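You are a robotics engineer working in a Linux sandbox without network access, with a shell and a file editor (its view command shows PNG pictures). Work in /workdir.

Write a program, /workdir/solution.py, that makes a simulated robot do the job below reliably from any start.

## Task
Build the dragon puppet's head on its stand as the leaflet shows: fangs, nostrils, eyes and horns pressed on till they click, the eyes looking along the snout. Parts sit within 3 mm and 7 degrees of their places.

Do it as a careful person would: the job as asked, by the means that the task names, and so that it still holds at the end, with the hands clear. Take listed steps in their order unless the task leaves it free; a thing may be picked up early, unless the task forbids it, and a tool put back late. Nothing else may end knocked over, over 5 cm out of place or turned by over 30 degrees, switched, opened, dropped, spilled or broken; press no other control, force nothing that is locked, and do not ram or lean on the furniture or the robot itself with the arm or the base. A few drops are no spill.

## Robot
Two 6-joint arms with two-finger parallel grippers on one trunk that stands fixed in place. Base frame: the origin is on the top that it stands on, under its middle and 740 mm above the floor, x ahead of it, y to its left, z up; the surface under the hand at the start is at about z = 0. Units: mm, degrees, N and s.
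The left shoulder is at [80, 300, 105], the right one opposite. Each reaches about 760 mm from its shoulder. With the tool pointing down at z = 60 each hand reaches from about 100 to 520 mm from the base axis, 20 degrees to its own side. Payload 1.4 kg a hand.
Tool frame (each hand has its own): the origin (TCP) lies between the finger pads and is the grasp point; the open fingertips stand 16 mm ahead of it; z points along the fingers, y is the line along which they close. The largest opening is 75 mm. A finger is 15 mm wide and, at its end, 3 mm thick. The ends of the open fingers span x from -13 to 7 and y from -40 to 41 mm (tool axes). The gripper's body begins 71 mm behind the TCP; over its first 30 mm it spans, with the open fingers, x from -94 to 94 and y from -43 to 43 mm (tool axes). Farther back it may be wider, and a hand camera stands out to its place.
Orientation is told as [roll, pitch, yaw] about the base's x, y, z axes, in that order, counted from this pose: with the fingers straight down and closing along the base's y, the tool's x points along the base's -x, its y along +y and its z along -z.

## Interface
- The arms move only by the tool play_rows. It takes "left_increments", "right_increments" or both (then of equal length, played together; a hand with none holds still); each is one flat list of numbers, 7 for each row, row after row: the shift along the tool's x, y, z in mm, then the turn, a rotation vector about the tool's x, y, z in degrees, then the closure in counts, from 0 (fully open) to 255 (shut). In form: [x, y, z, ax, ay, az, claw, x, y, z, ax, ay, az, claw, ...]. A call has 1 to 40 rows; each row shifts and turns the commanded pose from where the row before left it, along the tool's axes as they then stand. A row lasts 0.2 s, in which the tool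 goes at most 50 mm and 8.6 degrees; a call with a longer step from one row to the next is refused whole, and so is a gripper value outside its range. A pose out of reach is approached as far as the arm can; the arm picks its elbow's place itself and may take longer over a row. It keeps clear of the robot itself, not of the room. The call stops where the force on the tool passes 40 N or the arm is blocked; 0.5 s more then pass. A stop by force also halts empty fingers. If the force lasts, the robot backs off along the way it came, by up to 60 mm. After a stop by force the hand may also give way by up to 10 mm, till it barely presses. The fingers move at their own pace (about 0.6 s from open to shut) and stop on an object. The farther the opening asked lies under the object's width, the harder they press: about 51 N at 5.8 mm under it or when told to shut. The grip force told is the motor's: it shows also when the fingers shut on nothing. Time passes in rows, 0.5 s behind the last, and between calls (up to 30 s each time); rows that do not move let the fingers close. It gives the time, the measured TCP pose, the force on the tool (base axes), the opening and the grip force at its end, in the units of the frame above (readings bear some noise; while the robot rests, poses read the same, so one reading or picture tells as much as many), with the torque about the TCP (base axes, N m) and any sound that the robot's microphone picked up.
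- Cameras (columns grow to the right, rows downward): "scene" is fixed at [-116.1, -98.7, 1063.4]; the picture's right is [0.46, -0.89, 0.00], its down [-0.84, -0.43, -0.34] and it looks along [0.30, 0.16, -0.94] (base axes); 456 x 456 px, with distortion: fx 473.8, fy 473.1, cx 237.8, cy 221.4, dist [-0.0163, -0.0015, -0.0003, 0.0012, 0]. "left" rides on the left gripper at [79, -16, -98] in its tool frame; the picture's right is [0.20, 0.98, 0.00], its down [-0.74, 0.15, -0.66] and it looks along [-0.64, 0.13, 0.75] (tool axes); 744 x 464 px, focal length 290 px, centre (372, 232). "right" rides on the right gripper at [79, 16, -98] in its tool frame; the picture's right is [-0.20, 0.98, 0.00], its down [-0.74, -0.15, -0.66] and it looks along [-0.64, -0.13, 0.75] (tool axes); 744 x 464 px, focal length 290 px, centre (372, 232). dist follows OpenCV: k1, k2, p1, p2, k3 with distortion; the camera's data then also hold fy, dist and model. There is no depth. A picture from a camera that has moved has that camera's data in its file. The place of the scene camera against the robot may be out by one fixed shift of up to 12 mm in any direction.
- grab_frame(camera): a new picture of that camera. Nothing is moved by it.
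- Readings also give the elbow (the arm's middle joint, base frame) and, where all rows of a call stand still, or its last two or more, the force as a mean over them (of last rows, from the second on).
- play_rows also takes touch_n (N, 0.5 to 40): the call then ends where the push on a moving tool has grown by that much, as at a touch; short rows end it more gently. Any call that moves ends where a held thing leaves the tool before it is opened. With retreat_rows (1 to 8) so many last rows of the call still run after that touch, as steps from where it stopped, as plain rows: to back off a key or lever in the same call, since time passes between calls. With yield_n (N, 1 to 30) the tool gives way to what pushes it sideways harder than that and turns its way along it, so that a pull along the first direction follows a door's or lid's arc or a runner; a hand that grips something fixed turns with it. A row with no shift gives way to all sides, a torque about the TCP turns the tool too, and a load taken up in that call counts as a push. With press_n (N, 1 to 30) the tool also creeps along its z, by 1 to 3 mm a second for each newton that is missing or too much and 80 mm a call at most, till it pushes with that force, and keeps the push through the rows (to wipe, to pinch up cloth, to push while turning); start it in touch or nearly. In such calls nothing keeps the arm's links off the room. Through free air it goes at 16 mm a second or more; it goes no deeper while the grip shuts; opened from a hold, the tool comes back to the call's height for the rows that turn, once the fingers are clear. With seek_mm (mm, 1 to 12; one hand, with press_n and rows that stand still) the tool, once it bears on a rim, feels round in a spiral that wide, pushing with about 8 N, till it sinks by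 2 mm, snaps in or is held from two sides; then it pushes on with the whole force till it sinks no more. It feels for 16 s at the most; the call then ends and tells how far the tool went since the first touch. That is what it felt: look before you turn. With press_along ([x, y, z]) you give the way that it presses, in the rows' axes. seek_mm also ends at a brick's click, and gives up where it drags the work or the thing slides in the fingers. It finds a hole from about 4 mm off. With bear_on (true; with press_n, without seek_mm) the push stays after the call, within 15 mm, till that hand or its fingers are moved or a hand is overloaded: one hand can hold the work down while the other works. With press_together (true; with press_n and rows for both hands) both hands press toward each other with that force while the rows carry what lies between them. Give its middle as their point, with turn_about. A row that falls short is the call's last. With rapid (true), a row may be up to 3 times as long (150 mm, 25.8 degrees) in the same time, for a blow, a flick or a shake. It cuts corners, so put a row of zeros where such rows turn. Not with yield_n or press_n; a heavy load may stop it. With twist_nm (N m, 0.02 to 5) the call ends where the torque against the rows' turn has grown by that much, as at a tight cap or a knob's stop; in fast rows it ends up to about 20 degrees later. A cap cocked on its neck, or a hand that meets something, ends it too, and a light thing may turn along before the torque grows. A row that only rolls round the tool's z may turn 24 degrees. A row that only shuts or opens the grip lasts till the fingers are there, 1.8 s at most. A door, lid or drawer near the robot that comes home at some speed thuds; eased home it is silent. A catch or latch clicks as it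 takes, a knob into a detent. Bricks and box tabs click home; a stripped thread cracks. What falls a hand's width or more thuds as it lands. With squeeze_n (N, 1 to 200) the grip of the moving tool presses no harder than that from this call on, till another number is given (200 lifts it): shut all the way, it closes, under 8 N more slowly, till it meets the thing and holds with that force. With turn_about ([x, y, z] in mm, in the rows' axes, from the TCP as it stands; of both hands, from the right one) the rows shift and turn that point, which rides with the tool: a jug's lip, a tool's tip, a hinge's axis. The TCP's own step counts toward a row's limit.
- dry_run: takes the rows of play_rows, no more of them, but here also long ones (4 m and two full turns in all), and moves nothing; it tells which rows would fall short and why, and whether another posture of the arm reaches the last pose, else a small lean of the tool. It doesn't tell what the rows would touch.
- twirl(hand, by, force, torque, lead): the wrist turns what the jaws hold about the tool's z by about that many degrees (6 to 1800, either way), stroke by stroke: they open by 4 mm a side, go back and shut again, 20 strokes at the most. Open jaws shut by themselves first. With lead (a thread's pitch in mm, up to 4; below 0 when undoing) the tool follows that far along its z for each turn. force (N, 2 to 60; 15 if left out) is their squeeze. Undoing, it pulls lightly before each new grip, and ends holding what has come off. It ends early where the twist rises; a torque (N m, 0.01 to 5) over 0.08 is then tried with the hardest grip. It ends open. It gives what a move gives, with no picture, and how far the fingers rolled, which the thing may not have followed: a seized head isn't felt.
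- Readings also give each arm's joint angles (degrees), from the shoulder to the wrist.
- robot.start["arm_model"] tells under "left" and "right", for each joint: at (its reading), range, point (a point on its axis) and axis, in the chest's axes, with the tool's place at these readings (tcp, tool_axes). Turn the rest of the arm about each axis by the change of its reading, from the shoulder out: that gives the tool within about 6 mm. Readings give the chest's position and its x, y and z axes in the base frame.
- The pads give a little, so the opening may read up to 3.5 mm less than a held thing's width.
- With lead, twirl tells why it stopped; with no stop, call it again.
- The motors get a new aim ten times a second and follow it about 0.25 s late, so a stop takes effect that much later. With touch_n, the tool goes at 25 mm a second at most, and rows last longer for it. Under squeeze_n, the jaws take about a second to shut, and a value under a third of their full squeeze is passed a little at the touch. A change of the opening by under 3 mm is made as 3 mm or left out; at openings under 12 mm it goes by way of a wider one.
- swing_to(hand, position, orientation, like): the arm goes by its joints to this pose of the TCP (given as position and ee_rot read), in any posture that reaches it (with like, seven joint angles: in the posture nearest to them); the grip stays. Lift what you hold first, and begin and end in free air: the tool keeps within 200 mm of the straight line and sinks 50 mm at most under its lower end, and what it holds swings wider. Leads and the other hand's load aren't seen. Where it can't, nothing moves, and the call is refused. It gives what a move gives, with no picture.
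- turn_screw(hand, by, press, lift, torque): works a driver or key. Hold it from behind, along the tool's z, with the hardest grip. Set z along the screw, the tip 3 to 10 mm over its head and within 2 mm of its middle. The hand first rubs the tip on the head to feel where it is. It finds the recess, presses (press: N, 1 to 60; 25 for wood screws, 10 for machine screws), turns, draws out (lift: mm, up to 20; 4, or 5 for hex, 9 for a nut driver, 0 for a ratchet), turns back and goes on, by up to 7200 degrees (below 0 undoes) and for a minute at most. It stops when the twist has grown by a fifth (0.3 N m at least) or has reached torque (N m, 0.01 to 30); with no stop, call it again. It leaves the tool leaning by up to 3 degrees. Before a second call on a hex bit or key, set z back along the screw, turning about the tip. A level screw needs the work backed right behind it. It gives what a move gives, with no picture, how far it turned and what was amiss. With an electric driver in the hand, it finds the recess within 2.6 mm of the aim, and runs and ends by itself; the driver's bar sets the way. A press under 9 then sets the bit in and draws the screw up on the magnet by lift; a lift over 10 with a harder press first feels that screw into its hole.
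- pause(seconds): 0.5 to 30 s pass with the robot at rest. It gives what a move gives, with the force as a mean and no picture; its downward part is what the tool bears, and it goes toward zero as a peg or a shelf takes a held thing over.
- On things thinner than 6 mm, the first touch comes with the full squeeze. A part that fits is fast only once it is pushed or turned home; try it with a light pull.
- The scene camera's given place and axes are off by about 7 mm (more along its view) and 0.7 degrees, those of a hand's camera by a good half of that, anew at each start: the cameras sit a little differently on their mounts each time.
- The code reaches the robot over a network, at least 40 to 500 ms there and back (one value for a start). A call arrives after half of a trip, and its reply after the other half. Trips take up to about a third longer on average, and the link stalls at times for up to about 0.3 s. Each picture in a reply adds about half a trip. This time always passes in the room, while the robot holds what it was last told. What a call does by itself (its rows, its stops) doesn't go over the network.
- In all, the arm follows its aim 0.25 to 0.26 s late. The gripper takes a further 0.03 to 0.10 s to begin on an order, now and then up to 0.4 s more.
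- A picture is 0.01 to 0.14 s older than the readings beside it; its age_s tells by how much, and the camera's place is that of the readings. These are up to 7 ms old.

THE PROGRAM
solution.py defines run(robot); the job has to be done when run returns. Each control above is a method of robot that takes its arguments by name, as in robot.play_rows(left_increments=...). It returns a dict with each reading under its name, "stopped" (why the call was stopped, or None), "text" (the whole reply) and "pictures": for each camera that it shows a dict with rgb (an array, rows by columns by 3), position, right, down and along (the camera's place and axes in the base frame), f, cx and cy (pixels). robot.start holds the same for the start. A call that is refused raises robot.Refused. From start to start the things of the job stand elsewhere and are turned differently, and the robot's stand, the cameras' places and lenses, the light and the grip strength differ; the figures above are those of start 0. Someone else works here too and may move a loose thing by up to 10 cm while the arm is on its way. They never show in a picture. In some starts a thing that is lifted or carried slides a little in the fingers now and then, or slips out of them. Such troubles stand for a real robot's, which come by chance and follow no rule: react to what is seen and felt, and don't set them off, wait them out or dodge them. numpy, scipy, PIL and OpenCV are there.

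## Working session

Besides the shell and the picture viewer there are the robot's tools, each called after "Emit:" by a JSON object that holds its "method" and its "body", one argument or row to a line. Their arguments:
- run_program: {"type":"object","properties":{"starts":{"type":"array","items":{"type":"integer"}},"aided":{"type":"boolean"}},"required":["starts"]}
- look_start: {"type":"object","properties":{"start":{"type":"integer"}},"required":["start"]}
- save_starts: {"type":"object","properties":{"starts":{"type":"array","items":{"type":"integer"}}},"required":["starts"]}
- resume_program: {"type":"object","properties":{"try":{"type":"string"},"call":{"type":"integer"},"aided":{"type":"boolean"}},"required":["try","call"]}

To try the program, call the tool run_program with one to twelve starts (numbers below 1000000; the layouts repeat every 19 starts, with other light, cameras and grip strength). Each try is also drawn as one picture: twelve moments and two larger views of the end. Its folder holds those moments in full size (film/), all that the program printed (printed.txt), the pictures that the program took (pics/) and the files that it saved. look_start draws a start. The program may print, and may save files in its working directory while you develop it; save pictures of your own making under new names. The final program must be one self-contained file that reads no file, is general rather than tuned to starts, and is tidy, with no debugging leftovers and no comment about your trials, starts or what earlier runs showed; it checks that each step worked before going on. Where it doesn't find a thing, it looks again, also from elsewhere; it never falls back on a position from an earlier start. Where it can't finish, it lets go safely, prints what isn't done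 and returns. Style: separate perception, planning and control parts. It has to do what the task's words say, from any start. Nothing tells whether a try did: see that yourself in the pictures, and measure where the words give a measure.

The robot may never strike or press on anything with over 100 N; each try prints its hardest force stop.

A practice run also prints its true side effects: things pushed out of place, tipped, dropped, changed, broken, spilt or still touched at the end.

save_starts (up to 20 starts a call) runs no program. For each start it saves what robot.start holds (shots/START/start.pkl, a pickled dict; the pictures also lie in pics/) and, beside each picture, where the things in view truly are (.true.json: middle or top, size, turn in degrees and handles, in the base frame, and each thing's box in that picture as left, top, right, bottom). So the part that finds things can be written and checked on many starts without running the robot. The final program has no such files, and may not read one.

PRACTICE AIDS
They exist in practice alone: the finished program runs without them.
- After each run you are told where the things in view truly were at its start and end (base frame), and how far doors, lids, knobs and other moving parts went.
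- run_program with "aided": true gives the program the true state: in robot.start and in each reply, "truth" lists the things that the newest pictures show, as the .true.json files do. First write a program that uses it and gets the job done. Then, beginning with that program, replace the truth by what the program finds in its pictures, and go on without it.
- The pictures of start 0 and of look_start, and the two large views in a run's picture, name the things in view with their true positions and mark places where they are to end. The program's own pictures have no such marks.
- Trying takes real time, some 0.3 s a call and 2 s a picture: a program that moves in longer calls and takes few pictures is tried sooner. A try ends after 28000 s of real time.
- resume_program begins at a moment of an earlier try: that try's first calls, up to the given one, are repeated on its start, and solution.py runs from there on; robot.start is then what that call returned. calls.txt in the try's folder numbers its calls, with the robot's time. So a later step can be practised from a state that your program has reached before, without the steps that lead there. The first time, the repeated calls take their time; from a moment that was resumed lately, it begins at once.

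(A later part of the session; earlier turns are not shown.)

```bash
cd /workdir && cat src/i_job.py
```

```text
# ======================================================================
# Control: moves that go by what the cameras see
# ======================================================================

class Hands:
    """Both arms at work in the world."""

    def __init__(self, robot):
        self.rig, self.world = Rig(robot), World(robot.start)
        self.arms = self.rig.arms

    def other(self, arm):
        return self.arms[OTHER[arm.side]]

    def space(self, arm, without=()):
        return self.world.space(arm.side, self.other(arm), without)

    def tool(self, arm):
        return self.world.tool(arm).pose()

    def look(self, arm):
        return self.world.hand_view(self.rig.picture(arm.side), arm, self.other(arm))

    def load(self, arm):
        held = self.world.held[arm.side]
        return load_balls(SHAPES[held.kind], held.in_hand()) if held else NO_LOAD

    @contextlib.contextmanager
    def attempt(self, arm, tool):
        """Remembers a tool pose if what is tried at it goes wrong, so that another is chosen next."""
        try:
            yield
        except Trouble:
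            self.world.mishaps[arm.side].append(tool)
            raise

    def travel(self, arm, goal, room=ROOMY):
        for more in (0, 8, 14):
            with contextlib.suppress(OutOfReach):
                return arm.follow(high_path(self.space(arm), arm.joints, goal, arm.opening, self.load(arm), room + more))
        raise NoWay(f"the {arm.side} arm does not get there")

    def travel_to(self, arm, tool):
        self.travel(arm, self.world.errors[arm.side].joints_for(tool))

    def glide(self, arm, corners, within=None, step=3.0):
        """Takes the tool in straight lines through some poses. In free air it can settle within so many mm."""
        corners = [self.tool(arm)] + corners
        path = self.world.tool(arm).readings_for(np.array([
            blend(a, b, share) for a, b in zip(corners, corners[1:])
            for share in np.linspace(0, 1, int(max(gap(a, b)[0], 3 * gap(a, b)[1]) / step) + 2)[1:]]))
        arm.glide(path, free=within is not None)
        if within:
            arm.settle(path[-1], within)

    def park(self, arm, room=ROOMY):
        """Folds an arm up, turned as far outward as there is room for."""
        options = np.array([[-heading, -15.0, 70.0, 70.0, 90.0, 0.0] for heading in range(50, -1, -10)])
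        if stretch(options, arm.joints).min() > 20:
            gaps = self.space(arm).clearance(options, arm.opening, self.load(arm))
            self.travel(arm, options[np.argmax(np.minimum(gaps, 24))], room)

    def disentangle(self):
        """Parks both arms, whichever can go first. One that finds no way edges into more room."""
        for arm in 2 * list(self.arms.values()):
            try:
                self.park(arm)
            except Trouble:
                with contextlib.suppress(Trouble):
                    arm.follow([arm.joints, way_out(self.space(arm), arm.joints, arm.opening, self.load(arm))])

    def tour(self, stops, room=ROOMY):
        """Takes a picture at each of the postures that can be got to, one arm after the other."""
        views = []
        for side, arm in self.arms.items():
            left = [joints for whose, joints in stops if whose == side]
            if left:
                self.park(self.other(arm), room)
            while left:
                with contextlib.suppress(NoWay, Blocked):
                    self.travel(arm, left.pop(int(np.argmin(stretch(np.array(left), arm.joints)))), room)
                    views.append(self.look(arm))
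        if not views:
            raise Trouble("no place to look from")
        return views

    def study(self, arm, body, count, views):
        """More views of a body, from where they tell most."""
        self.park(self.other(arm))
        postures = telling_views(self.space(arm), arm.opening, body, [], self.world.things(), count, views)
        return self.tour([(arm.side, joints) for joints in postures])

    def back_out(self, arm, opening):
        """Opens the fingers and draws them back."""
        arm.grip(opening)
        self.world.held[arm.side] = None
        arm.friction.doubt(0.5)
        self.glide(arm, [self.tool(arm) @ pose(None, -STANDOFF * Z)])

    def let_go(self, arm):
        self.back_out(arm, self.world.held[arm.side].grip.openings)

    def close_on(self, arm, body, start, grip, views):
        """Takes hold of a part as if its pose were start, looking again on the way there."""
        world, as_if = self.world, inverse(body.pose()) @ start

        def tool_at(back):
            return shifted(body.pose() @ as_if, max(world.settling(body), -0.5) * Z) @ grip.tools @ pose(None, -back * Z)

        arm.grip(grip.openings)
        backs = STANDOFF + np.arange(0, 50, 8)
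        postures = world.errors[arm.side].joints_for(np.array([tool_at(back) for back in backs]))
        room = np.minimum(self.space(arm).clearance(postures, arm.opening), 7)
        best = np.argmax(np.where(reachable(postures, 1), room, -np.inf))
        self.travel(arm, postures[best])
        try:
            for stages, within in (((backs[best], 12), 1.0), ((12, 0), 0.5), ((0,), 0.4)):
                views = views + [self.look(arm)]
                found = world.fit(views, [body])
                if not body.seat and gone(found, views[-1], body):
                    raise Trouble(f"the {body.kind} is no longer there")
                if len(stages) > 1 or gap(self.tool(arm), tool_at(0))[0] > 0.7:
                    self.glide(arm, [tool_at(back) for back in stages], within)
            in_hand = inverse(self.tool(arm)) @ body.pose() @ as_if
            arm.grip(0)
            if not arm.holds(grip.widths):
                raise Trouble(f"the {body.kind} is not in the grip")
        except Trouble:
            self.back_out(arm, grip.openings)
            raise
        world.take(arm.side, body, Held(body.kind, in_hand, grip))

    def set_down(self, arm, goal):
        """Puts the held part on the mat or the table."""
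        world, held = self.world, self.world.held[arm.side]

        def tool_at(height):
            return shifted(goal, height * Z) @ inverse(held.in_hand())

        self.travel_to(arm, tool_at(20))
        world.fit([self.look(arm)], [])
        self.glide(arm, [tool_at(5)], 1.0)
        self.glide(arm, [tool_at(-2.5)], step=1.5)
        world.loose.append(loose_body(held.kind, fallen(held.kind, self.tool(arm) @ held.in_hand())))
        self.let_go(arm)

    def nudge(self, body, side, tool, shift):
        """Sweeps a part along with shut fingers."""
        arm, on_part = self.arms[side], inverse(body.pose()) @ tool
        self.park(self.other(arm))
        arm.grip(0)
        self.travel_to(arm, shifted(tool, STANDOFF * Z))
        body.frame = Frame(body.pose(), Unknown([0.01] * 3 + [2.0] * 3))
        try:
            for height in (8, 0):
                self.world.fit([self.look(arm)], [body])
                self.glide(arm, [shifted(body.pose() @ on_part, height * Z)], 0.6)
            self.glide(arm, [shifted(body.pose() @ on_part, shift)], step=1.5)
            body.frame = loose_body(body.kind, shifted(body.pose(), 0.9 * shift)).frame
        finally:
            self.glide(arm, [shifted(self.tool(arm), STANDOFF * Z)])

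    def observe(self, helper, part, anchors, views):
        """Takes the free hand's camera to where it tells most about the part in the other hand."""
        world, arm = self.world, self.other(helper)
        around = world.things() + arm_bodies(world.tool(arm), arm.opening) + [part]
        for joints in telling_views(self.space(helper), helper.opening, part, anchors, around, 3, views, 28):
            with contextlib.suppress(NoWay):
                return self.travel(helper, joints)

    def hand_over(self, arm, goal, grip):
        """Holds a part out for the other hand, which takes it in the given grip."""
        world, taker = self.world, self.other(arm)
        self.travel_to(arm, goal @ inverse(world.held[arm.side].in_hand()))
        views = [self.look(arm)]
        part = views[0].loads[0]
        self.observe(taker, part, [], views)
        views.append(self.look(taker))
        world.find_load(arm.side, views, [])
        self.close_on(taker, part, part.pose(), grip, views)
        self.let_go(arm)

    @contextlib.contextmanager
    def pushing(self, arm, point, way):
        """Gives a function that sets how hard the arm pushes at a point along a way. Afterwards the push ends."""
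        joints, start = arm.joints.copy(), self.tool(arm)
        on_tool = apply(inverse(start), point)

        def push(force):
            arm.push(arm.joints, pushing_aims(self.world.tool(arm).chain(), apply(self.tool(arm), on_tool), force * way))
            return (apply(self.tool(arm), on_tool) - point) @ way

        try:
            yield push
        finally:
            arm.push(joints, np.zeros(6))

    @contextlib.contextmanager
    def bearing_on(self, arm, base, spots, way, force):
        """Pushes on one of some spots of a base with shut fingers. Spots and way are told in its axes."""
        way = base.pose()[:3, :3] @ way
        tool, spot = plan_poke(self.space(arm), apply(base.pose(), spots), way, force)
        with self.attempt(arm, tool):
            tool, spot = inverse(base.pose()) @ tool, apply(inverse(base.pose()), spot)
            arm.grip(0)
            self.travel_to(arm, shifted(base.pose() @ tool, -STANDOFF * way))
            self.world.fit([self.look(arm)], [base])
            try:
                self.glide(arm, [shifted(base.pose() @ tool, -4 * way)], 1.0)
                self.glide(arm, [shifted(base.pose() @ tool, 2 * way)], step=2)
                with self.pushing(arm, apply(base.pose(), spot), way) as push:
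                    push(force)
                    yield
            finally:
                self.glide(arm, [shifted(self.tool(arm), -STANDOFF * way)])


class Fitting:
    """The putting of a held part into its seat. Its goal is one of the poses in which it is at home there."""

    def __init__(self, hands, arm, seat, goal):
        self.hands, self.world, self.arm, self.seat = hands, hands.world, arm, seat
        self.helper, self.base, self.held = hands.other(arm), hands.world.base(seat), hands.world.held[arm.side]
        self.symmetry, self.views = inverse(goal) @ self.place(), []
        hands.rig.sounds.clear()

    def place(self):
        return self.world.seat_pose(self.seat)

    def tool_at(self, height, aside=0 * Z):
        return self.place() @ pose(None, height * Z + aside) @ inverse(self.held.in_hand() @ self.symmetry)

    def offset(self):
        """The part's pose as told from its seat."""
        return inverse(self.place()) @ self.hands.tool(self.arm) @ self.held.in_hand() @ self.symmetry

    def height(self):
        return self.offset()[2, 3]

    def clicked(self):
        return "snap" in self.hands.rig.sounds

    def engaged(self):
        """Whether the part is so far in that it stays when it is let go."""
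        return self.clicked() or -3.5 < self.height() < min(self.seat.depth - 1.5, 8) and norm(self.offset()[:2, 3]) < 3.5

    def look(self, *arms):
        views = [self.hands.look(arm) for arm in arms]
        for view in views:
            view.focus = self.world.focus_on(self.seat)
        return views

    def approach(self):
        """Brings the part over its seat, and the other hand's camera to where it sees both."""
        hands, world = self.hands, self.world
        hands.travel_to(self.arm, self.tool_at(self.seat.depth + APPROACH))
        self.views = self.look(self.arm)
        world.fit(self.views, [self.base], WIDE_SEARCH, loads=False)
        for _ in range(3):
            hands.observe(self.helper, self.views[0].loads[0], [self.base], self.views)
            self.views += self.look(self.helper)
            if world.find_load(self.arm.side, self.views, [self.base])[-1] > 0.12:
                return

    def align(self):
        """Brings the part just over its seat, watched by both hands' cameras."""
        if self.height() < self.seat.depth + HOVER:
            self.withdraw()
        for _ in range(4):
            self.hands.glide(self.arm, [self.tool_at(self.seat.depth + HOVER)], 0.45)
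            self.world.fit(self.views + self.look(self.arm, self.helper), [self.base], (4, 2.5, 2))
            if norm(self.offset()[:2, 3]) < 0.7 and norm(turn_vector(self.offset())) < 1.2:
                break

    def has_room(self):
        """Whether the hand can go down with the part, as that now lies in it."""
        joints = self.world.errors[self.arm.side].joints_for(self.tool_at(2.0))
        return reachable(joints, -1) and self.hands.space(self.arm).clearance(joints, self.arm.opening)[0] > -1.5

    def wiggle(self, height):
        """Rubs the part round about on what it has caught on."""
        turns = np.linspace(0, 4, 33)
        spiral = level(np.c_[np.cos(2 * math.pi * turns), np.sin(2 * math.pi * turns)] * (1 + 0.8 * turns[:, None]), 0.0)
        self.hands.glide(self.arm, [self.tool_at(height, aside) for aside in [*spiral, 0 * Z]])

    def lower(self):
        """Lowers the part into its seat as far as it goes with a light push."""
        caught_at = np.inf
        while True:
            before = min(self.height(), self.seat.depth)
            aim = before - 6 if before > 7.5 else -2
            self.hands.glide(self.arm, [self.tool_at(aim)], step=2)
            if self.height() > max(before - 2, 3.2):
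                if self.height() > caught_at - 2:
                    return
                caught_at = self.height()
                self.wiggle(caught_at - 5)
            elif aim == -2:
                return

    def withdraw(self):
        self.hands.glide(self.arm, [self.tool_at(self.seat.depth + APPROACH, self.offset()[:3, 3] * [1, 1, 0])])

    def insert(self):
        """Gets the part onto its pegs or into its hole, looking after each try how far it has got."""
        try:
            for _ in range(3):
                if self.height() > self.seat.depth - 1.5 or norm(self.offset()[:2, 3]) > 3.5:
                    self.align()
                if not self.has_room():
                    raise Trouble(f"there is no room for the hand with the {self.seat.kind}")
                self.lower()
                self.views = self.look(self.arm, self.helper)
                found = self.world.fit(self.views, [self.base], (4, 2.5, 2))
                if not self.engaged() or agreement([o for o in found if o.body in o.view.loads]) < 0.15:
                    self.world.find_load(self.arm.side, self.views, [self.base])
                if self.engaged():
                    return
            raise Trouble(f"the {self.seat.kind} does not go in")
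        except Trouble:
            self.withdraw()
            raise

    def press(self):
        """Presses the part home, harder and harder, while the other hand keeps the head from tipping."""
        hands, place, to_go = self.hands, self.place(), max(self.height(), 0)
        with contextlib.ExitStack() as stack:
            spots = self.world.holding_spots(self.seat)
            with contextlib.suppress(() if self.seat.clicks else NoWay):
                if len(spots):
                    stack.enter_context(hands.bearing_on(self.helper, self.base, spots, -Z, HOLD_DOWN))
            point = apply(hands.tool(self.arm) @ self.held.in_hand(), self.held.pivot)
            push = stack.enter_context(hands.pushing(self.arm, point, -place[:3, 2]))
            for force in (7, 12, 17, 22, 27, 31, 34) if self.seat.clicks else (6, 10, 14, 18):
                sunk = push(force) - to_go
                if self.clicked() or sunk > (3 + 0.7 * force if self.seat.clicks else 0.25 * force):
                    break


# ======================================================================
# The job
# ======================================================================

class Builder(Hands):
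    """Puts the head together, step by step."""

    def sweep(self, cells, distances, times, most, obstacles=()):
        """Views that show each of the cells several times."""
        for arm in self.arms.values():
            self.park(arm, 22)
        spaces = {side: self.space(arm) for side, arm in self.arms.items()}
        return self.tour(covering_views(spaces, cells.reshape(-1, 3), distances, times, most, 26, obstacles), 22)

    def comb(self, cells, distances, times, most):
        """Looks for the missing parts among the cells that a function gives for a spacing."""
        world = self.world
        world.search(self.sweep(world.open_cells(cells(25)), distances, times, most, world.things()), cells(4))

    def survey(self):
        world = self.world
        world.place_mat(self.rig.robot.start["pictures"]["scene"])
        world.take_in(self.sweep(world.cells(-250, 190, -540, 541, 35), (230, 330), 4, 22))
        if world.missing():
            self.comb(world.on_table, (190, 300), 3, 24)

    def seek(self, kind):
        """Looks for a kind where a part was last seen or lost, then on the head, and then all over the table."""
        world = self.world
        while world.trails and not world.lying(kind):
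            self.comb(functools.partial(world.round_about, world.trails.pop()), (170, 260), 4, 7)
        for distances in ((190, 300), (160, 240), (220, 330)):
            if world.built and not world.lying(kind):
                self.comb(world.over_head, (140, 220), 4, 6)
            if not world.lying(kind):
                self.comb(world.on_table, distances, 3, 28)
        if not world.lying(kind):
            raise NotFound(f"no {kind} is in sight")

    def inspect(self, arm, body):
        """Looks at a loose part from near by. Gives the part as found anew, and the views."""
        views = []
        for count in (3, 2, 2):
            views += self.study(arm, body, count, views)
            body = self.world.review(body, views)
            if body.sure:
                break
        return body, views

    def fetch(self, seat):
        """Picks up a part for a seat."""
        world = self.world
        self.seek(seat.kind)
        cost, side, body = min(((*CarryPlanner(world, seat, body).outlook(), body) for body in world.lying(seat.kind)),
                               key=lambda option: option[0])
        body, views = self.inspect(self.arms[side], body)
        if body.kind != seat.kind:
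            return
        planner = CarryPlanner(world, seat, body)
        try:
            carry = planner.plan()
        except NoGrip:
            return self.nudge(body, *planner.plan_nudge())
        arm = self.arms[carry.side]
        body.frame = loose_body(body.kind, body.pose(), 5.0, 3.0).frame
        self.park(self.other(arm))
        with self.attempt(arm, carry.start @ carry.grip.tools):
            self.close_on(arm, body, carry.start, carry.grip, views)
        world.held[arm.side].carry = carry
        self.glide(arm, [shifted(self.tool(arm), 22 * Z)])
        arm.friction.doubt(0.5)

    def deliver(self, arm, seat):
        """Takes the held part to its seat, or to where it can be gripped better."""
        world, held = self.world, self.world.held[arm.side]
        before = held.in_hand()
        world.find_load(arm.side, [self.look(arm)], [])
        if not held.carry or (np.array(gap(before, held.in_hand())) > 4).any():
            held.carry = CarryPlanner(world, seat, side=arm.side).plan()
        carry, held.carry, held.tries = held.carry, None, held.tries + 1
        self.park(self.other(arm))
        with self.attempt(arm, carry.goal @ inverse(held.in_hand())):
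            if carry.to == "ground":
                return self.set_down(arm, carry.goal)
            if carry.to == "hand":
                return self.hand_over(arm, carry.goal, carry.onward)
            fitting = Fitting(self, arm, seat, carry.goal)
            fitting.approach()
            fitting.insert()
        self.finish(fitting, leverage(world.tool(arm).chain(), fitting.place()) < 0.55)

    def regrip(self, body):
        """Takes hold of a part that sits on its seat, to press it home."""
        world, seat = self.world, body.seat
        carry = CarryPlanner(world, seat, body).plan_press()
        arm = self.arms[carry.side]
        body.frame = loose_body(body.kind, carry.start, 1.0, 1.5).frame
        self.park(self.other(arm))
        try:
            with self.attempt(arm, carry.start @ carry.grip.tools):
                self.close_on(arm, body, carry.start, carry.grip, [])
        except Trouble:
            self.verify(arm, body)
            raise
        self.finish(Fitting(self, arm, seat, carry.goal), True)

    def finish(self, fitting, suited):
        """Presses a part home if it needs that and the grip is suited, lets go of it and looks how it sits."""
        world, seat, arm = self.world, fitting.seat, fitting.arm
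        try:
            if fitting.height() > 8:
                fitting.lower()
            if suited and fitting.engaged() and (not fitting.clicked() if seat.clicks else fitting.height() > 1.2):
                world.mishaps[arm.side].append(self.tool(arm))
                fitting.press()
        finally:
            body = world.set_on(seat)
            self.let_go(arm)
            body.home = fitting.clicked()
        if not world.check(body, [self.look(arm), self.look(fitting.helper)]) and not body.home:
            self.verify(arm, body)

    def verify(self, arm, body):
        """Looks closely at a part on the head. If it is not there, it is wanted again."""
        views = []
        for _ in range(2):
            body.frame = self.world.seated(body.seat, 1.0, 1.0)
            views += self.study(arm, body, 2, views)
            if self.world.check(body, views):
                return
        self.world.forget(body)

    def advance(self, seat):
        """Does the next thing that a seat needs."""
        holders = [arm for arm in self.arms.values() if self.world.held[arm.side]]
        if holders:
            self.deliver(holders[0], seat)
        elif self.world.on_seat(seat):
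            self.regrip(self.world.on_seat(seat))
        else:
            self.fetch(seat)

    def notice_losses(self):
        for side, arm in self.arms.items():
            held = self.world.held[side]
            if held and not arm.holds(held.grip.widths):
                self.world.lose(side, self.tool(arm)[:3, 3])
                arm.grip(held.grip.openings)

    def mount(self, seat):
        self.world.mishaps.clear()
        for _ in range(16):
            try:
                self.notice_losses()
                self.advance(seat)
            except NotFound:
                raise
            except Trouble as trouble:
                print(f"{seat.kind}: {trouble}")
                if isinstance(trouble, (NoWay, OutOfReach)):
                    self.disentangle()
            if self.world.on_seat(seat) and self.world.on_seat(seat).home:
                return
        raise Trouble(f"the {seat.kind} is not in place")

    def review_head(self):
        """Looks at the head from all round, and closely at parts that may have left their places."""
        world = self.world
        views = self.sweep(np.array([body.centre() for body in world.built]), (150, 230), 3, 6)
        for body in world.doubtful(views):
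            if not (world.check(body, views) and body.home):
                self.verify(min(self.arms.values(), key=lambda arm: norm(arm_base(arm.side) - body.centre())), body)

    def leave(self):
        """Puts down what the hands still hold and takes them clear of the work."""
        for arm in self.arms.values():
            held = self.world.held[arm.side]
            for _ in range(3):
                with contextlib.suppress(Trouble):
                    self.notice_losses()
                    if self.world.held[arm.side]:
                        seat = next(seat for seat in SEATS if seat.kind == held.kind)
                        self.set_down(arm, CarryPlanner(self.world, seat, side=arm.side).plan_release().goal)
                    self.park(arm)
                    break

    def undone(self):
        return [seat for seat in SEATS if not (self.world.on_seat(seat) and self.world.on_seat(seat).home)]

    def build(self):
        self.survey()
        for _ in range(3):
            for seat in self.undone():
                self.mount(seat)
            self.review_head()
            if not self.undone():
                return


def run(robot):
    builder = Builder(robot)
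    try:
        builder.build()
    except Trouble as trouble:
        print(f"Giving up: {trouble}.")
    builder.leave()
    undone = ", ".join(seat.kind for seat in builder.undone())
    print(f"Not done: {undone}." if undone else "The head is built.")
```

```bash
cd /workdir && cat src/d_search.py src/h_control.py
```

```text
# ======================================================================
# Perception: finding things by their paint
# ======================================================================

def grid(*ranges):
    return np.stack(np.meshgrid(*ranges, indexing="ij"), -1)


def covered(view, bodies, margin=2):
    """The pixels that the bodies cover."""
    mask, back = np.zeros(view.image.shape[:2], np.uint8), inverse(view.frame.pose())
    for body in bodies:
        local = back @ body.pose()
        for hull in body.shape.hulls:
            start, end = (apply(local, points) for points in hull.ends)
            cut = (start[:, 2] > 12) != (end[:, 2] > 12)
            share = (12 - start[cut, 2:]) / (end[cut, 2:] - start[cut, 2:])
            points = np.vstack([start[start[:, 2] > 12], end[end[:, 2] > 12], start[cut] + share * (end - start)[cut]])
            if len(points) > 2:
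                pixels = np.clip(view.focal * points[:, :2] / points[:, 2:] + view.middle, -3e4, 3e4)
                cv2.fillConvexPoly(mask, cv2.convexHull(pixels.round().astype(np.int32)), 1)
    return cv2.dilate(mask, np.ones((2 * margin + 1,) * 2, np.uint8)) > 0


class Witnesses:
    """Views that are asked which paint lies at a point. They say nothing where a known body is in the way."""

    def __init__(self, views, ground=()):
        self.views = views
        self.masks = [covered(view, [body for body in view.bodies if body not in ground]) for view in views]

    def add(self, body):
        for view, mask in zip(self.views, self.masks):
            view.bodies.append(body)
            mask |= covered(view, [body])

    def tints(self, points):
        """For each view: which of the points it shows, their tints and the weight of its word."""
        for view, mask in zip(self.views, self.masks):
            pixels, depth = view.project(points)
            shown = np.nonzero(view.frames(pixels, depth, 1) & (depth < 650))[0]
            columns, rows = pixels[shown].round().astype(int).T
            free = ~mask[rows, columns]
            yield shown[free], tint(view.image[rows[free], columns[free]]), np.minimum(300 / depth[shown[free]], 1.5)

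    def painted(self, points, paints):
        """How sure it is (0 to 1) that each point lies in something of these paints."""
        flat = points.reshape(-1, 3)
        total, count = np.full(len(flat), 0.7 * math.log(0.3)), np.full(len(flat), 0.7)
        for shown, tints, weight in self.tints(flat):
            like = np.max([likeness(tints, paint) for paint in paints], 0)
            total[shown] += weight * np.log(0.15 + 0.85 * like)
            count[shown] += weight
        return np.exp(total / count).reshape(points.shape[:-1])


@functools.cache
def probes(kind):
    """The size of the cells in which a kind is looked for, points in its bulk, and points just beside it."""
    shape, paints = SHAPES[kind], LOOKS[kind].paints
    cell = float(np.clip(shape.radius / 20, 1.5, 5.0))
    hulls = [hull for hull in shape.hulls if hull.paint in paints] or shape.hulls
    skin = np.vstack([hull.skin(1.2 * cell) for hull in hulls])
    inside = np.vstack([hull.inside + (hull.skin(2 * cell) - hull.inside) * np.maximum(0, 1 - 0.8 * cell / hull.half)
                        for hull in hulls])
    around = np.vstack([skin + 1.7 * cell * unit(RANDOM.normal(size=skin.shape)) for _ in range(8)])
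    around = RANDOM.permutation(around[shape.outside(around) > 1.1 * cell])[:500]
    beside = [around[(around @ up > (shape.points @ up).min()) & (shape.outside(around - 2.2 * cell * up) > 0.3 * cell)][:80]
              for up in LOOKS[kind].ups]
    return cell, RANDOM.permutation(inside)[:110], beside


def sightings(witnesses, kind, cells, ground):
    """Places among cells (a level grid) that show the kind's paint, the likeliest first."""
    floor = cells * [1, 1, 0] + ground(cells)[..., None] * Z
    sure = np.max([witnesses.painted(floor + height * Z, LOOKS[kind].paints) for height in LOOKS[kind].levels], 0)
    shape, spacing = SHAPES[kind], norm(cells[1, 0] - cells[0, 0])
    sure = cv2.GaussianBlur(sure, (0, 0), max(0.4, (shape.high - shape.low).min() / 5 / spacing))
    places = []
    while sure.max() > 0.38 and len(places) < 12:
        place = peak = floor[np.unravel_index(sure.argmax(), sure.shape)]
        for _ in range(3):
            weight = np.maximum(sure - 0.36, 0) * (norm((floor - place)[..., :2]) < shape.radius + 3)
            place = (floor * weight[..., None]).sum((0, 1)) / weight.sum()
        places.append(place)
        sure[np.minimum(*(norm((floor - point)[..., :2]) for point in (place, peak))) < 0.8 * shape.radius + 7] = 0
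    return places


def guesses(witnesses, kind, place, ground, reach):
    """The poses within reach of a place at which the kind fills its paint best."""
    shape, (paints, ups, lifts, _) = SHAPES[kind], LOOKS[kind]
    cell, inside, beside = probes(kind)
    half = shape.radius + reach + 3 * cell
    across = np.arange(-half, half + cell, cell)
    origin = np.array([place[0] - half, place[1] - half, max(place[2] - 24, 0) - 2 * cell])
    tall = max(np.ptp(shape.points @ up) for up in ups) + max(lifts) + min(place[2], 24) + 20 + 5 * cell
    sure = witnesses.painted(grid(across + place[0], across + place[1], np.arange(0, tall, cell) + origin[2]), paints)
    steps = np.arange(-7, 8) * math.ceil(reach / cell / 7)
    steps = grid(steps, steps, [0]).reshape(-1, 3)
    centres = place + steps[norm(steps) * cell <= reach] * cell
    yaws = turns_about(Z, np.arange(0, 360, float(np.clip(100 * cell / shape.radius, 5, 15))))
    strides = np.array(sure.strides) // sure.itemsize
    options = []
    for (number, up), lift in itertools.product(enumerate(ups), lifts):
        rotations = yaws @ turn_onto(up, Z)
        middles = level(centres[:, :2], ground(centres) + lift + shape.centre @ up - (shape.points @ up).min())
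        base = ((middles - origin) / cell).round().astype(int) @ strides
        offsets = [((points - shape.centre) @ rotations.transpose(0, 2, 1) / cell).round().astype(int) @ strides
                   for points in (inside, beside[number])]
        filled, spilt = (sure.take(offset[:, None] + base[:, None], mode="clip").mean(-1) for offset in offsets)
        score = np.where(filled > 0.4, filled - 0.7 * spilt, 0)
        for index in np.nonzero(score.max(1) > 0)[0]:
            middle = middles[score[index].argmax()]
            options.append((score[index].max(), number, pose(rotations[index], middle - rotations[index] @ shape.centre)))
    options.sort(key=lambda option: -option[0])
    chosen = []
    for score, number, frame in options:
        alike = [other for same, other in chosen if same == number]
        rivals = alike if len(ups) <= 5 else [other for _, other in chosen]
        if not rivals or (score > 0.55 * options[0][0] and len(chosen) < 7 and len(alike) < 2
                          and all(unlikeness(kind, frame, other) > 0.25 for other in rivals)):
            chosen.append((number, frame))
    return [frame for _, frame in chosen]


def unlikeness(kind, a, b):
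    """How far apart two poses of a kind are, in its own radii, leaving out turns that change nothing."""
    shape = SHAPES[kind]
    ends = shape.centre + shape.radius * (np.array([Z, -Z]) if kind in TURNED else np.eye(3))
    return min(norm(apply(a, ends) - apply(b @ same, ends)).max() for same in sameness(kind)) / shape.radius


def loose_body(kind, frame, turns=10.0, shift=8.0):
    return Body(kind, SHAPES[kind], Frame(frame, Unknown([turns] * 3 + [shift] * 3), SHAPES[kind].centre))


def try_fit(views, body, widths=(6, 4, 2.5)):
    """Fits a body that the views do not know yet, and gives its outlines. The views stay as they were."""
    plays = [view.tool.play for view in views]
    before = [play.value for play in plays]
    for view in views:
        view.bodies.append(body)
    found = adjust(views, [body], [body.frame.error] + plays, widths, most=120)
    for view, play, value in zip(views, plays, before):
        view.bodies.remove(body)
        play.value = value
    return found


def afloat(body, ground):
    """How far a body's lowest point is over the ground."""
    points = apply(body.pose(), body.shape.points)
    return (points[:, 2] - ground(points)).min()


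def rate(views, body, ground, widths):
    """Fits a body and sets its merit: how well it agrees with the views and lies as such a thing does."""
    found = try_fit(views, body, widths)
    astray = min(abs(afloat(body, ground) - lift) for lift in LOOKS[body.kind].lifts)
    body.merit = agreement(found) + 0.03 * (body.pose()[2, 2] > 0.9) - 0.03 * np.clip(astray - 2.5, 0, 5)
    body.sure = body.kind != "eye" or sum((o.agreeing() & (o.paints == "iris")).sum() for o in found) > 14
    return body


def nearest_views(witnesses, point, count):
    """The views that show a point best."""
    shown = [(-weight[0], index) for index, (seen, _, weight) in enumerate(witnesses.tints(point[None])) if len(seen)]
    return [witnesses.views[index] for _, index in sorted(shown)[:count]]


def turn_gaze(views, body):
    """Spins an eye about its neck till its iris lies where the views show one."""
    ring = apply(pose(turn_onto(Z, GAZE), EYE_MIDDLE), level(circle(5.5, count=12), 10.5))
    spun = body.pose() @ poses(turns_about(Z, np.arange(0, 360, 8.0)), np.zeros(3))
    points = ring @ spun[:, :3, :3].transpose(0, 2, 1) + spun[:, None, :3, 3]
    score = np.zeros(len(spun))
    for view in views:
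        pixels, depth = view.project(points)
        facing = (unit(points - apply(body.pose(), EYE_MIDDLE)) * unit(view.eye() - points)).sum(-1) > 0.25
        tints = tint(view.colours(pixels))
        score += ((likeness(tints, "iris") - 0.5 * likeness(tints, "white")) * facing * view.frames(pixels, depth)).sum(1)
    return loose_body("eye", spun[score.argmax()])


def recognise(witnesses, kind, place, ground, reach):
    """The body of this kind that suits the pictures best near a place, or None. Its merit is 0 to 1."""
    first = max(6.0, 2.4 * probes(kind)[0])
    options = []
    for frame in guesses(witnesses, kind, place, ground, reach):
        body = loose_body(kind, frame)
        views = nearest_views(witnesses, body.centre(), 7)
        if kind == "eye":
            body = turn_gaze(views, body)
        options.append(rate(views, body, ground, np.geomspace(first, 2.5, 3 + (first > 8))))
    return max(options, key=lambda body: body.merit, default=None)


def discover(witnesses, wanted, cells, ground):
    """Bodies among the cells, up to the wanted number of each of some look-alike kinds. The witnesses learn them."""
    options = [recognise(witnesses, kind, place, ground, 6 + 0.5 * SHAPES[kind].radius)
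               for kind in wanted if wanted[kind]
               for place in sightings(witnesses, kind, cells, ground)[:sum(wanted.values()) + 3]]
    bodies = []
    for body in sorted(filter(None, options), key=lambda body: -body.merit):
        apart = all(other.shape.outside(apply(inverse(other.pose()) @ body.pose(), probes(body.kind)[1])).min() > -0.5
                    for other in bodies)
        if body.merit > 0.28 and apart and sum(other.kind == body.kind for other in bodies) < wanted[body.kind]:
            bodies.append(body)
            witnesses.add(body)
    return bodies


def find_leaflet(views, mat):
    """The leaflet, which leans somewhere behind the mat, or None."""
    options = []
    for x, y in itertools.product((35, 90), (0, -70, 70, -140, 140)):
        body = loose_body("leaflet", mat @ pose(turn(30 * Y), [MAT_HALF[0] + x, y, -MAT_TOP]))
        body.frame.error = Unknown([0.01, 2, 6, 40, 60, 1])
        body.merit = agreement(try_fit(views, body, (30, 18, 10, 5, 3)))
        options.append(body)
        if body.merit > 0.4:
            break
    return max((body for body in options if body.merit > 0.25), key=lambda body: body.merit, default=None)


def wooden_blocks(witnesses, cells):
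    """Boxes round whatever wood stands on the cells (a level grid) and is not a known body."""
    heights = np.arange(3.0, 46.0, 3.0)
    wood = witnesses.painted(cells[:, :, None] + heights[:, None] * Z, ("wood",)) > 0.55
    tops = np.where(wood[..., :2].any(-1), 3.0 + 3.0 * wood.sum(-1), 0)
    count, labels = cv2.connectedComponents(cv2.dilate((tops > 0).astype(np.uint8), np.ones((3, 3), np.uint8)))
    boxes = []
    for label in range(1, count):
        inside = (labels == label) & (tops > 0)
        if inside.sum() > 3 and np.percentile(tops[inside], 75) > 7:
            centre, size, yaw = cv2.minAreaRect(cells[inside][:, :2].astype(np.float32))
            x, y = np.array(size) / 2 + 2.5
            shape = Shape([Hull(block(-x, x, -y, y, 0, np.percentile(tops[inside], 75) + 2))])
            boxes.append(Body("block", shape, Frame(pose(turn(yaw * Z), [*centre, cells[0, 0, 2]]))))
    return boxes


# ======================================================================
# Control
# ======================================================================

STICTION = np.array([0.07, 0.13, 0.13, 0.1, 0.1, 0.1])


class Rig:
    """The robot, with the newest readings of both arms and all that it has heard."""

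    def __init__(self, robot):
        self.robot, self.sounds = robot, []
        self.arms = {side: Arm(self, side, robot.start) for side in SIDES}

    def call(self, control, **arguments):
        try:
            reply = getattr(self.robot, control)(**arguments)
        except self.robot.Refused as refusal:
            raise Trouble(f"{control} was refused: {refusal}") from refusal
        for arm in self.arms.values():
            arm.read(reply)
        self.sounds += [reply["heard"]] if reply.get("heard") else []
        return reply

    def picture(self, camera):
        return self.robot.grab_frame(camera=camera)["pictures"][camera]


class Friction:
    """How far each joint stays behind its aim: by a droop and, against the way that it moves, by stiction."""

    def __init__(self):
        self.state = np.c_[np.zeros(6), STICTION]
        self.covariance = np.tile(np.diag([0.6, 0.04]) ** 2, (6, 1, 1))

    def lag(self, ways):
        return self.state[:, 0] + ways * self.state[:, 1]

    def doubt(self, spread):
        self.covariance += np.diag([spread, 0.01]) ** 2

    def learn(self, ways, lags):
        rows = np.c_[np.abs(ways), ways]
        spread = (self.covariance * rows[:, None]).sum(-1)
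        gain = spread / ((rows * spread).sum(1) + (STICTION * 0.8) ** 2)[:, None]
        self.state += gain * (lags - self.lag(ways))[:, None]
        self.state = np.clip(self.state, [-2.5, 0.02], [2.5, 0.8])
        self.covariance -= gain[:, :, None] * spread[:, None]


def ways_of(steps, least):
    return np.sign(steps) * (np.abs(steps) > least)


class Arm:
    """One arm, driven by its joint angles. aim is where the motors were last told to go."""

    def __init__(self, rig, side, start):
        self.rig, self.side = rig, side
        self.turned_at, self.headings, self.claw = read_joints(start, side), np.zeros(6), 0.0
        self.idle_forces = collections.deque([5.0] * 3, 41)
        self.read(start)
        self.start_afresh()

    def start_afresh(self):
        self.aim, self.friction = self.joints.copy(), Friction()

    def read(self, reply):
        self.opening, self.force = reply[self.side + "_opening"], np.array(reply[self.side + "_contact_force"])
        self.joints = read_joints(reply, self.side)
        step = self.joints - self.turned_at
        moved = np.abs(step) > 0.07
        self.headings = np.where(moved, np.clip(self.headings + step / 0.12, -1, 1), self.headings)
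        self.turned_at = np.where(moved, self.joints, self.turned_at)

    def strain(self):
        """By how much (N) the force on the tool passes what the joints' friction explains."""
        return norm(self.force) - 2.8 - 1.5 * np.median(self.idle_forces)

    def play(self, aims, rest=0, **options):
        """Sends one row for each aim, then rows at rest. A stop leaves the aim about where the arm is."""
        aims = np.clip(np.vstack([aims] + [aims[-1]] * rest), JOINT_LOW - [0, 0, 12, 0, 6, 0], JOINT_HIGH + [0, 0, 0, 0, 6, 0])
        for first in range(0, len(aims), 40):
            tools = forward(self.side, np.vstack([self.aim, aims[first:first + 40]]))[0]
            steps = np.linalg.inv(tools[:-1]) @ tools[1:]
            rows = np.c_[steps[:, :3, 3], turn_vector(steps), np.full(len(steps), self.claw)]
            reply = self.rig.call("play_rows", **{self.side + "_increments": rows.ravel().tolist()}, **options)
            self.aim = aims[first:first + 40][-1]
            if reply["stopped"]:
                for arm in self.rig.arms.values():
                    if arm is self or arm.side in reply["stopped"]:
                        arm.start_afresh()
                raise Blocked(f"the {self.side} arm was stopped: {reply['stopped']}")
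            if "out of reach" in reply["text"]:
                self.start_afresh()
                raise OutOfReach(f"a pose is out of the {self.side} arm's reach")

    def paced(self, start, end, step, easing=0.0):
        """Aims from start to end, at most step (mm) apart and closer near the ends."""
        fine = between(start, end, 2.0)
        tools = forward(self.side, fine)[0]
        relative = np.linalg.inv(tools[:-1]) @ tools[1:]
        length = np.max([norm(relative[:, :3, 3]), norm(turn_vector(relative)) * 5.5,
                         stretch(fine[:-1], fine[1:]) * 0.6], 0) + 1e-9
        along = np.cumsum(length) - length / 2
        pace = np.minimum(step, 4 + easing * np.minimum(along, along[-1] - along)) if easing else step
        clock = np.r_[0, np.cumsum(length / pace)]
        shares = np.interp(np.linspace(0, clock[-1], math.ceil(clock[-1]) + 1)[1:], clock, np.linspace(0, 1, len(fine)))
        return start + (end - start) * shares[:, None]

    def arrive(self, path, ways, doubt):
        """Ends a move through free air: learns how the joints lag, or backs off if the arm has met something."""
        self.idle_forces.append(norm(self.force))
        short = gap(*forward(self.side, np.array([self.joints, path[-1]]))[0])[0]
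        if self.strain() > (1.5 if short > 3.5 else 5.0):
            trail = np.vstack([between(a, b, 6.0) for a, b in zip(path, path[1:])])
            back = trail[max(np.argmin(stretch(trail, self.joints)) - 4, 0)]
            self.play(self.paced(self.aim, back + self.friction.lag(0.0), 10.0), rest=2)
            raise Blocked(f"the {self.side} arm has met something")
        self.friction.doubt(doubt)
        if self.strain() < 0:
            self.friction.learn(ways, self.aim - self.joints)

    def follow(self, path, step=42.0):
        """Goes along the corners of a path of the joints and comes to rest."""
        ways = ways_of(np.diff(path, axis=0), 0.4)
        corners = [self.aim] + [joints + self.friction.lag(way) for joints, way in zip(path[1:], ways)]
        self.play(np.vstack([self.paced(a, b, step, 0.7) for a, b in zip(corners, corners[1:])]), rest=2)
        self.headings = np.where(ways[-1] != 0, ways[-1], self.headings)
        self.arrive(path, ways[-1], 0.3)

    def glide(self, path, free=True):
        """Goes through closely spaced postures, making up for friction. Unless it is free, it may touch things."""
        start = anchor = self.joints
        ways, aims = np.zeros(6), []
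        for joints in path:
            moving = np.abs(joints - anchor) > 0.03
            ways, anchor = np.where(moving, np.sign(joints - anchor), ways), np.where(moving, joints, anchor)
            aims.append(joints + self.friction.lag(ways))
        self.play(np.vstack([self.paced(self.aim, aims[0], 10.0), *aims[1:]]), rest=3)
        if free:
            self.arrive([start, *path], ways, 0.04 + 0.002 * stretch(start, path[-1]))

    def settle(self, joints, within):
        """Corrects till the tool is within so many mm of where these joints put it."""
        for _ in range(3):
            now, goal = forward(self.side, np.array([self.joints, joints]))[0]
            if self.strain() > 0 or norm((goal - now)[:3, 3] * [1, 1, 0.5]) < within and gap(now, goal)[1] < 0.3 + within:
                break
            self.glide(between(self.joints, joints, 3.0)[1:])

    def push(self, joints, beyond):
        """Aims beyond a posture, so that the soft joints push."""
        self.play(self.paced(self.aim, joints + beyond + self.friction.lag(np.tanh(beyond / 0.3)), 4.0), rest=2)

    def holds(self, width):
        return max(width - 4.5, 1.0) < self.opening < width + 2.0

    def grip(self, opening, **options):
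        self.claw = float(np.clip(255 * (1 - opening / FULL_OPENING), 0, 255))
        self.play(self.aim[None], rest=2, **options)
```

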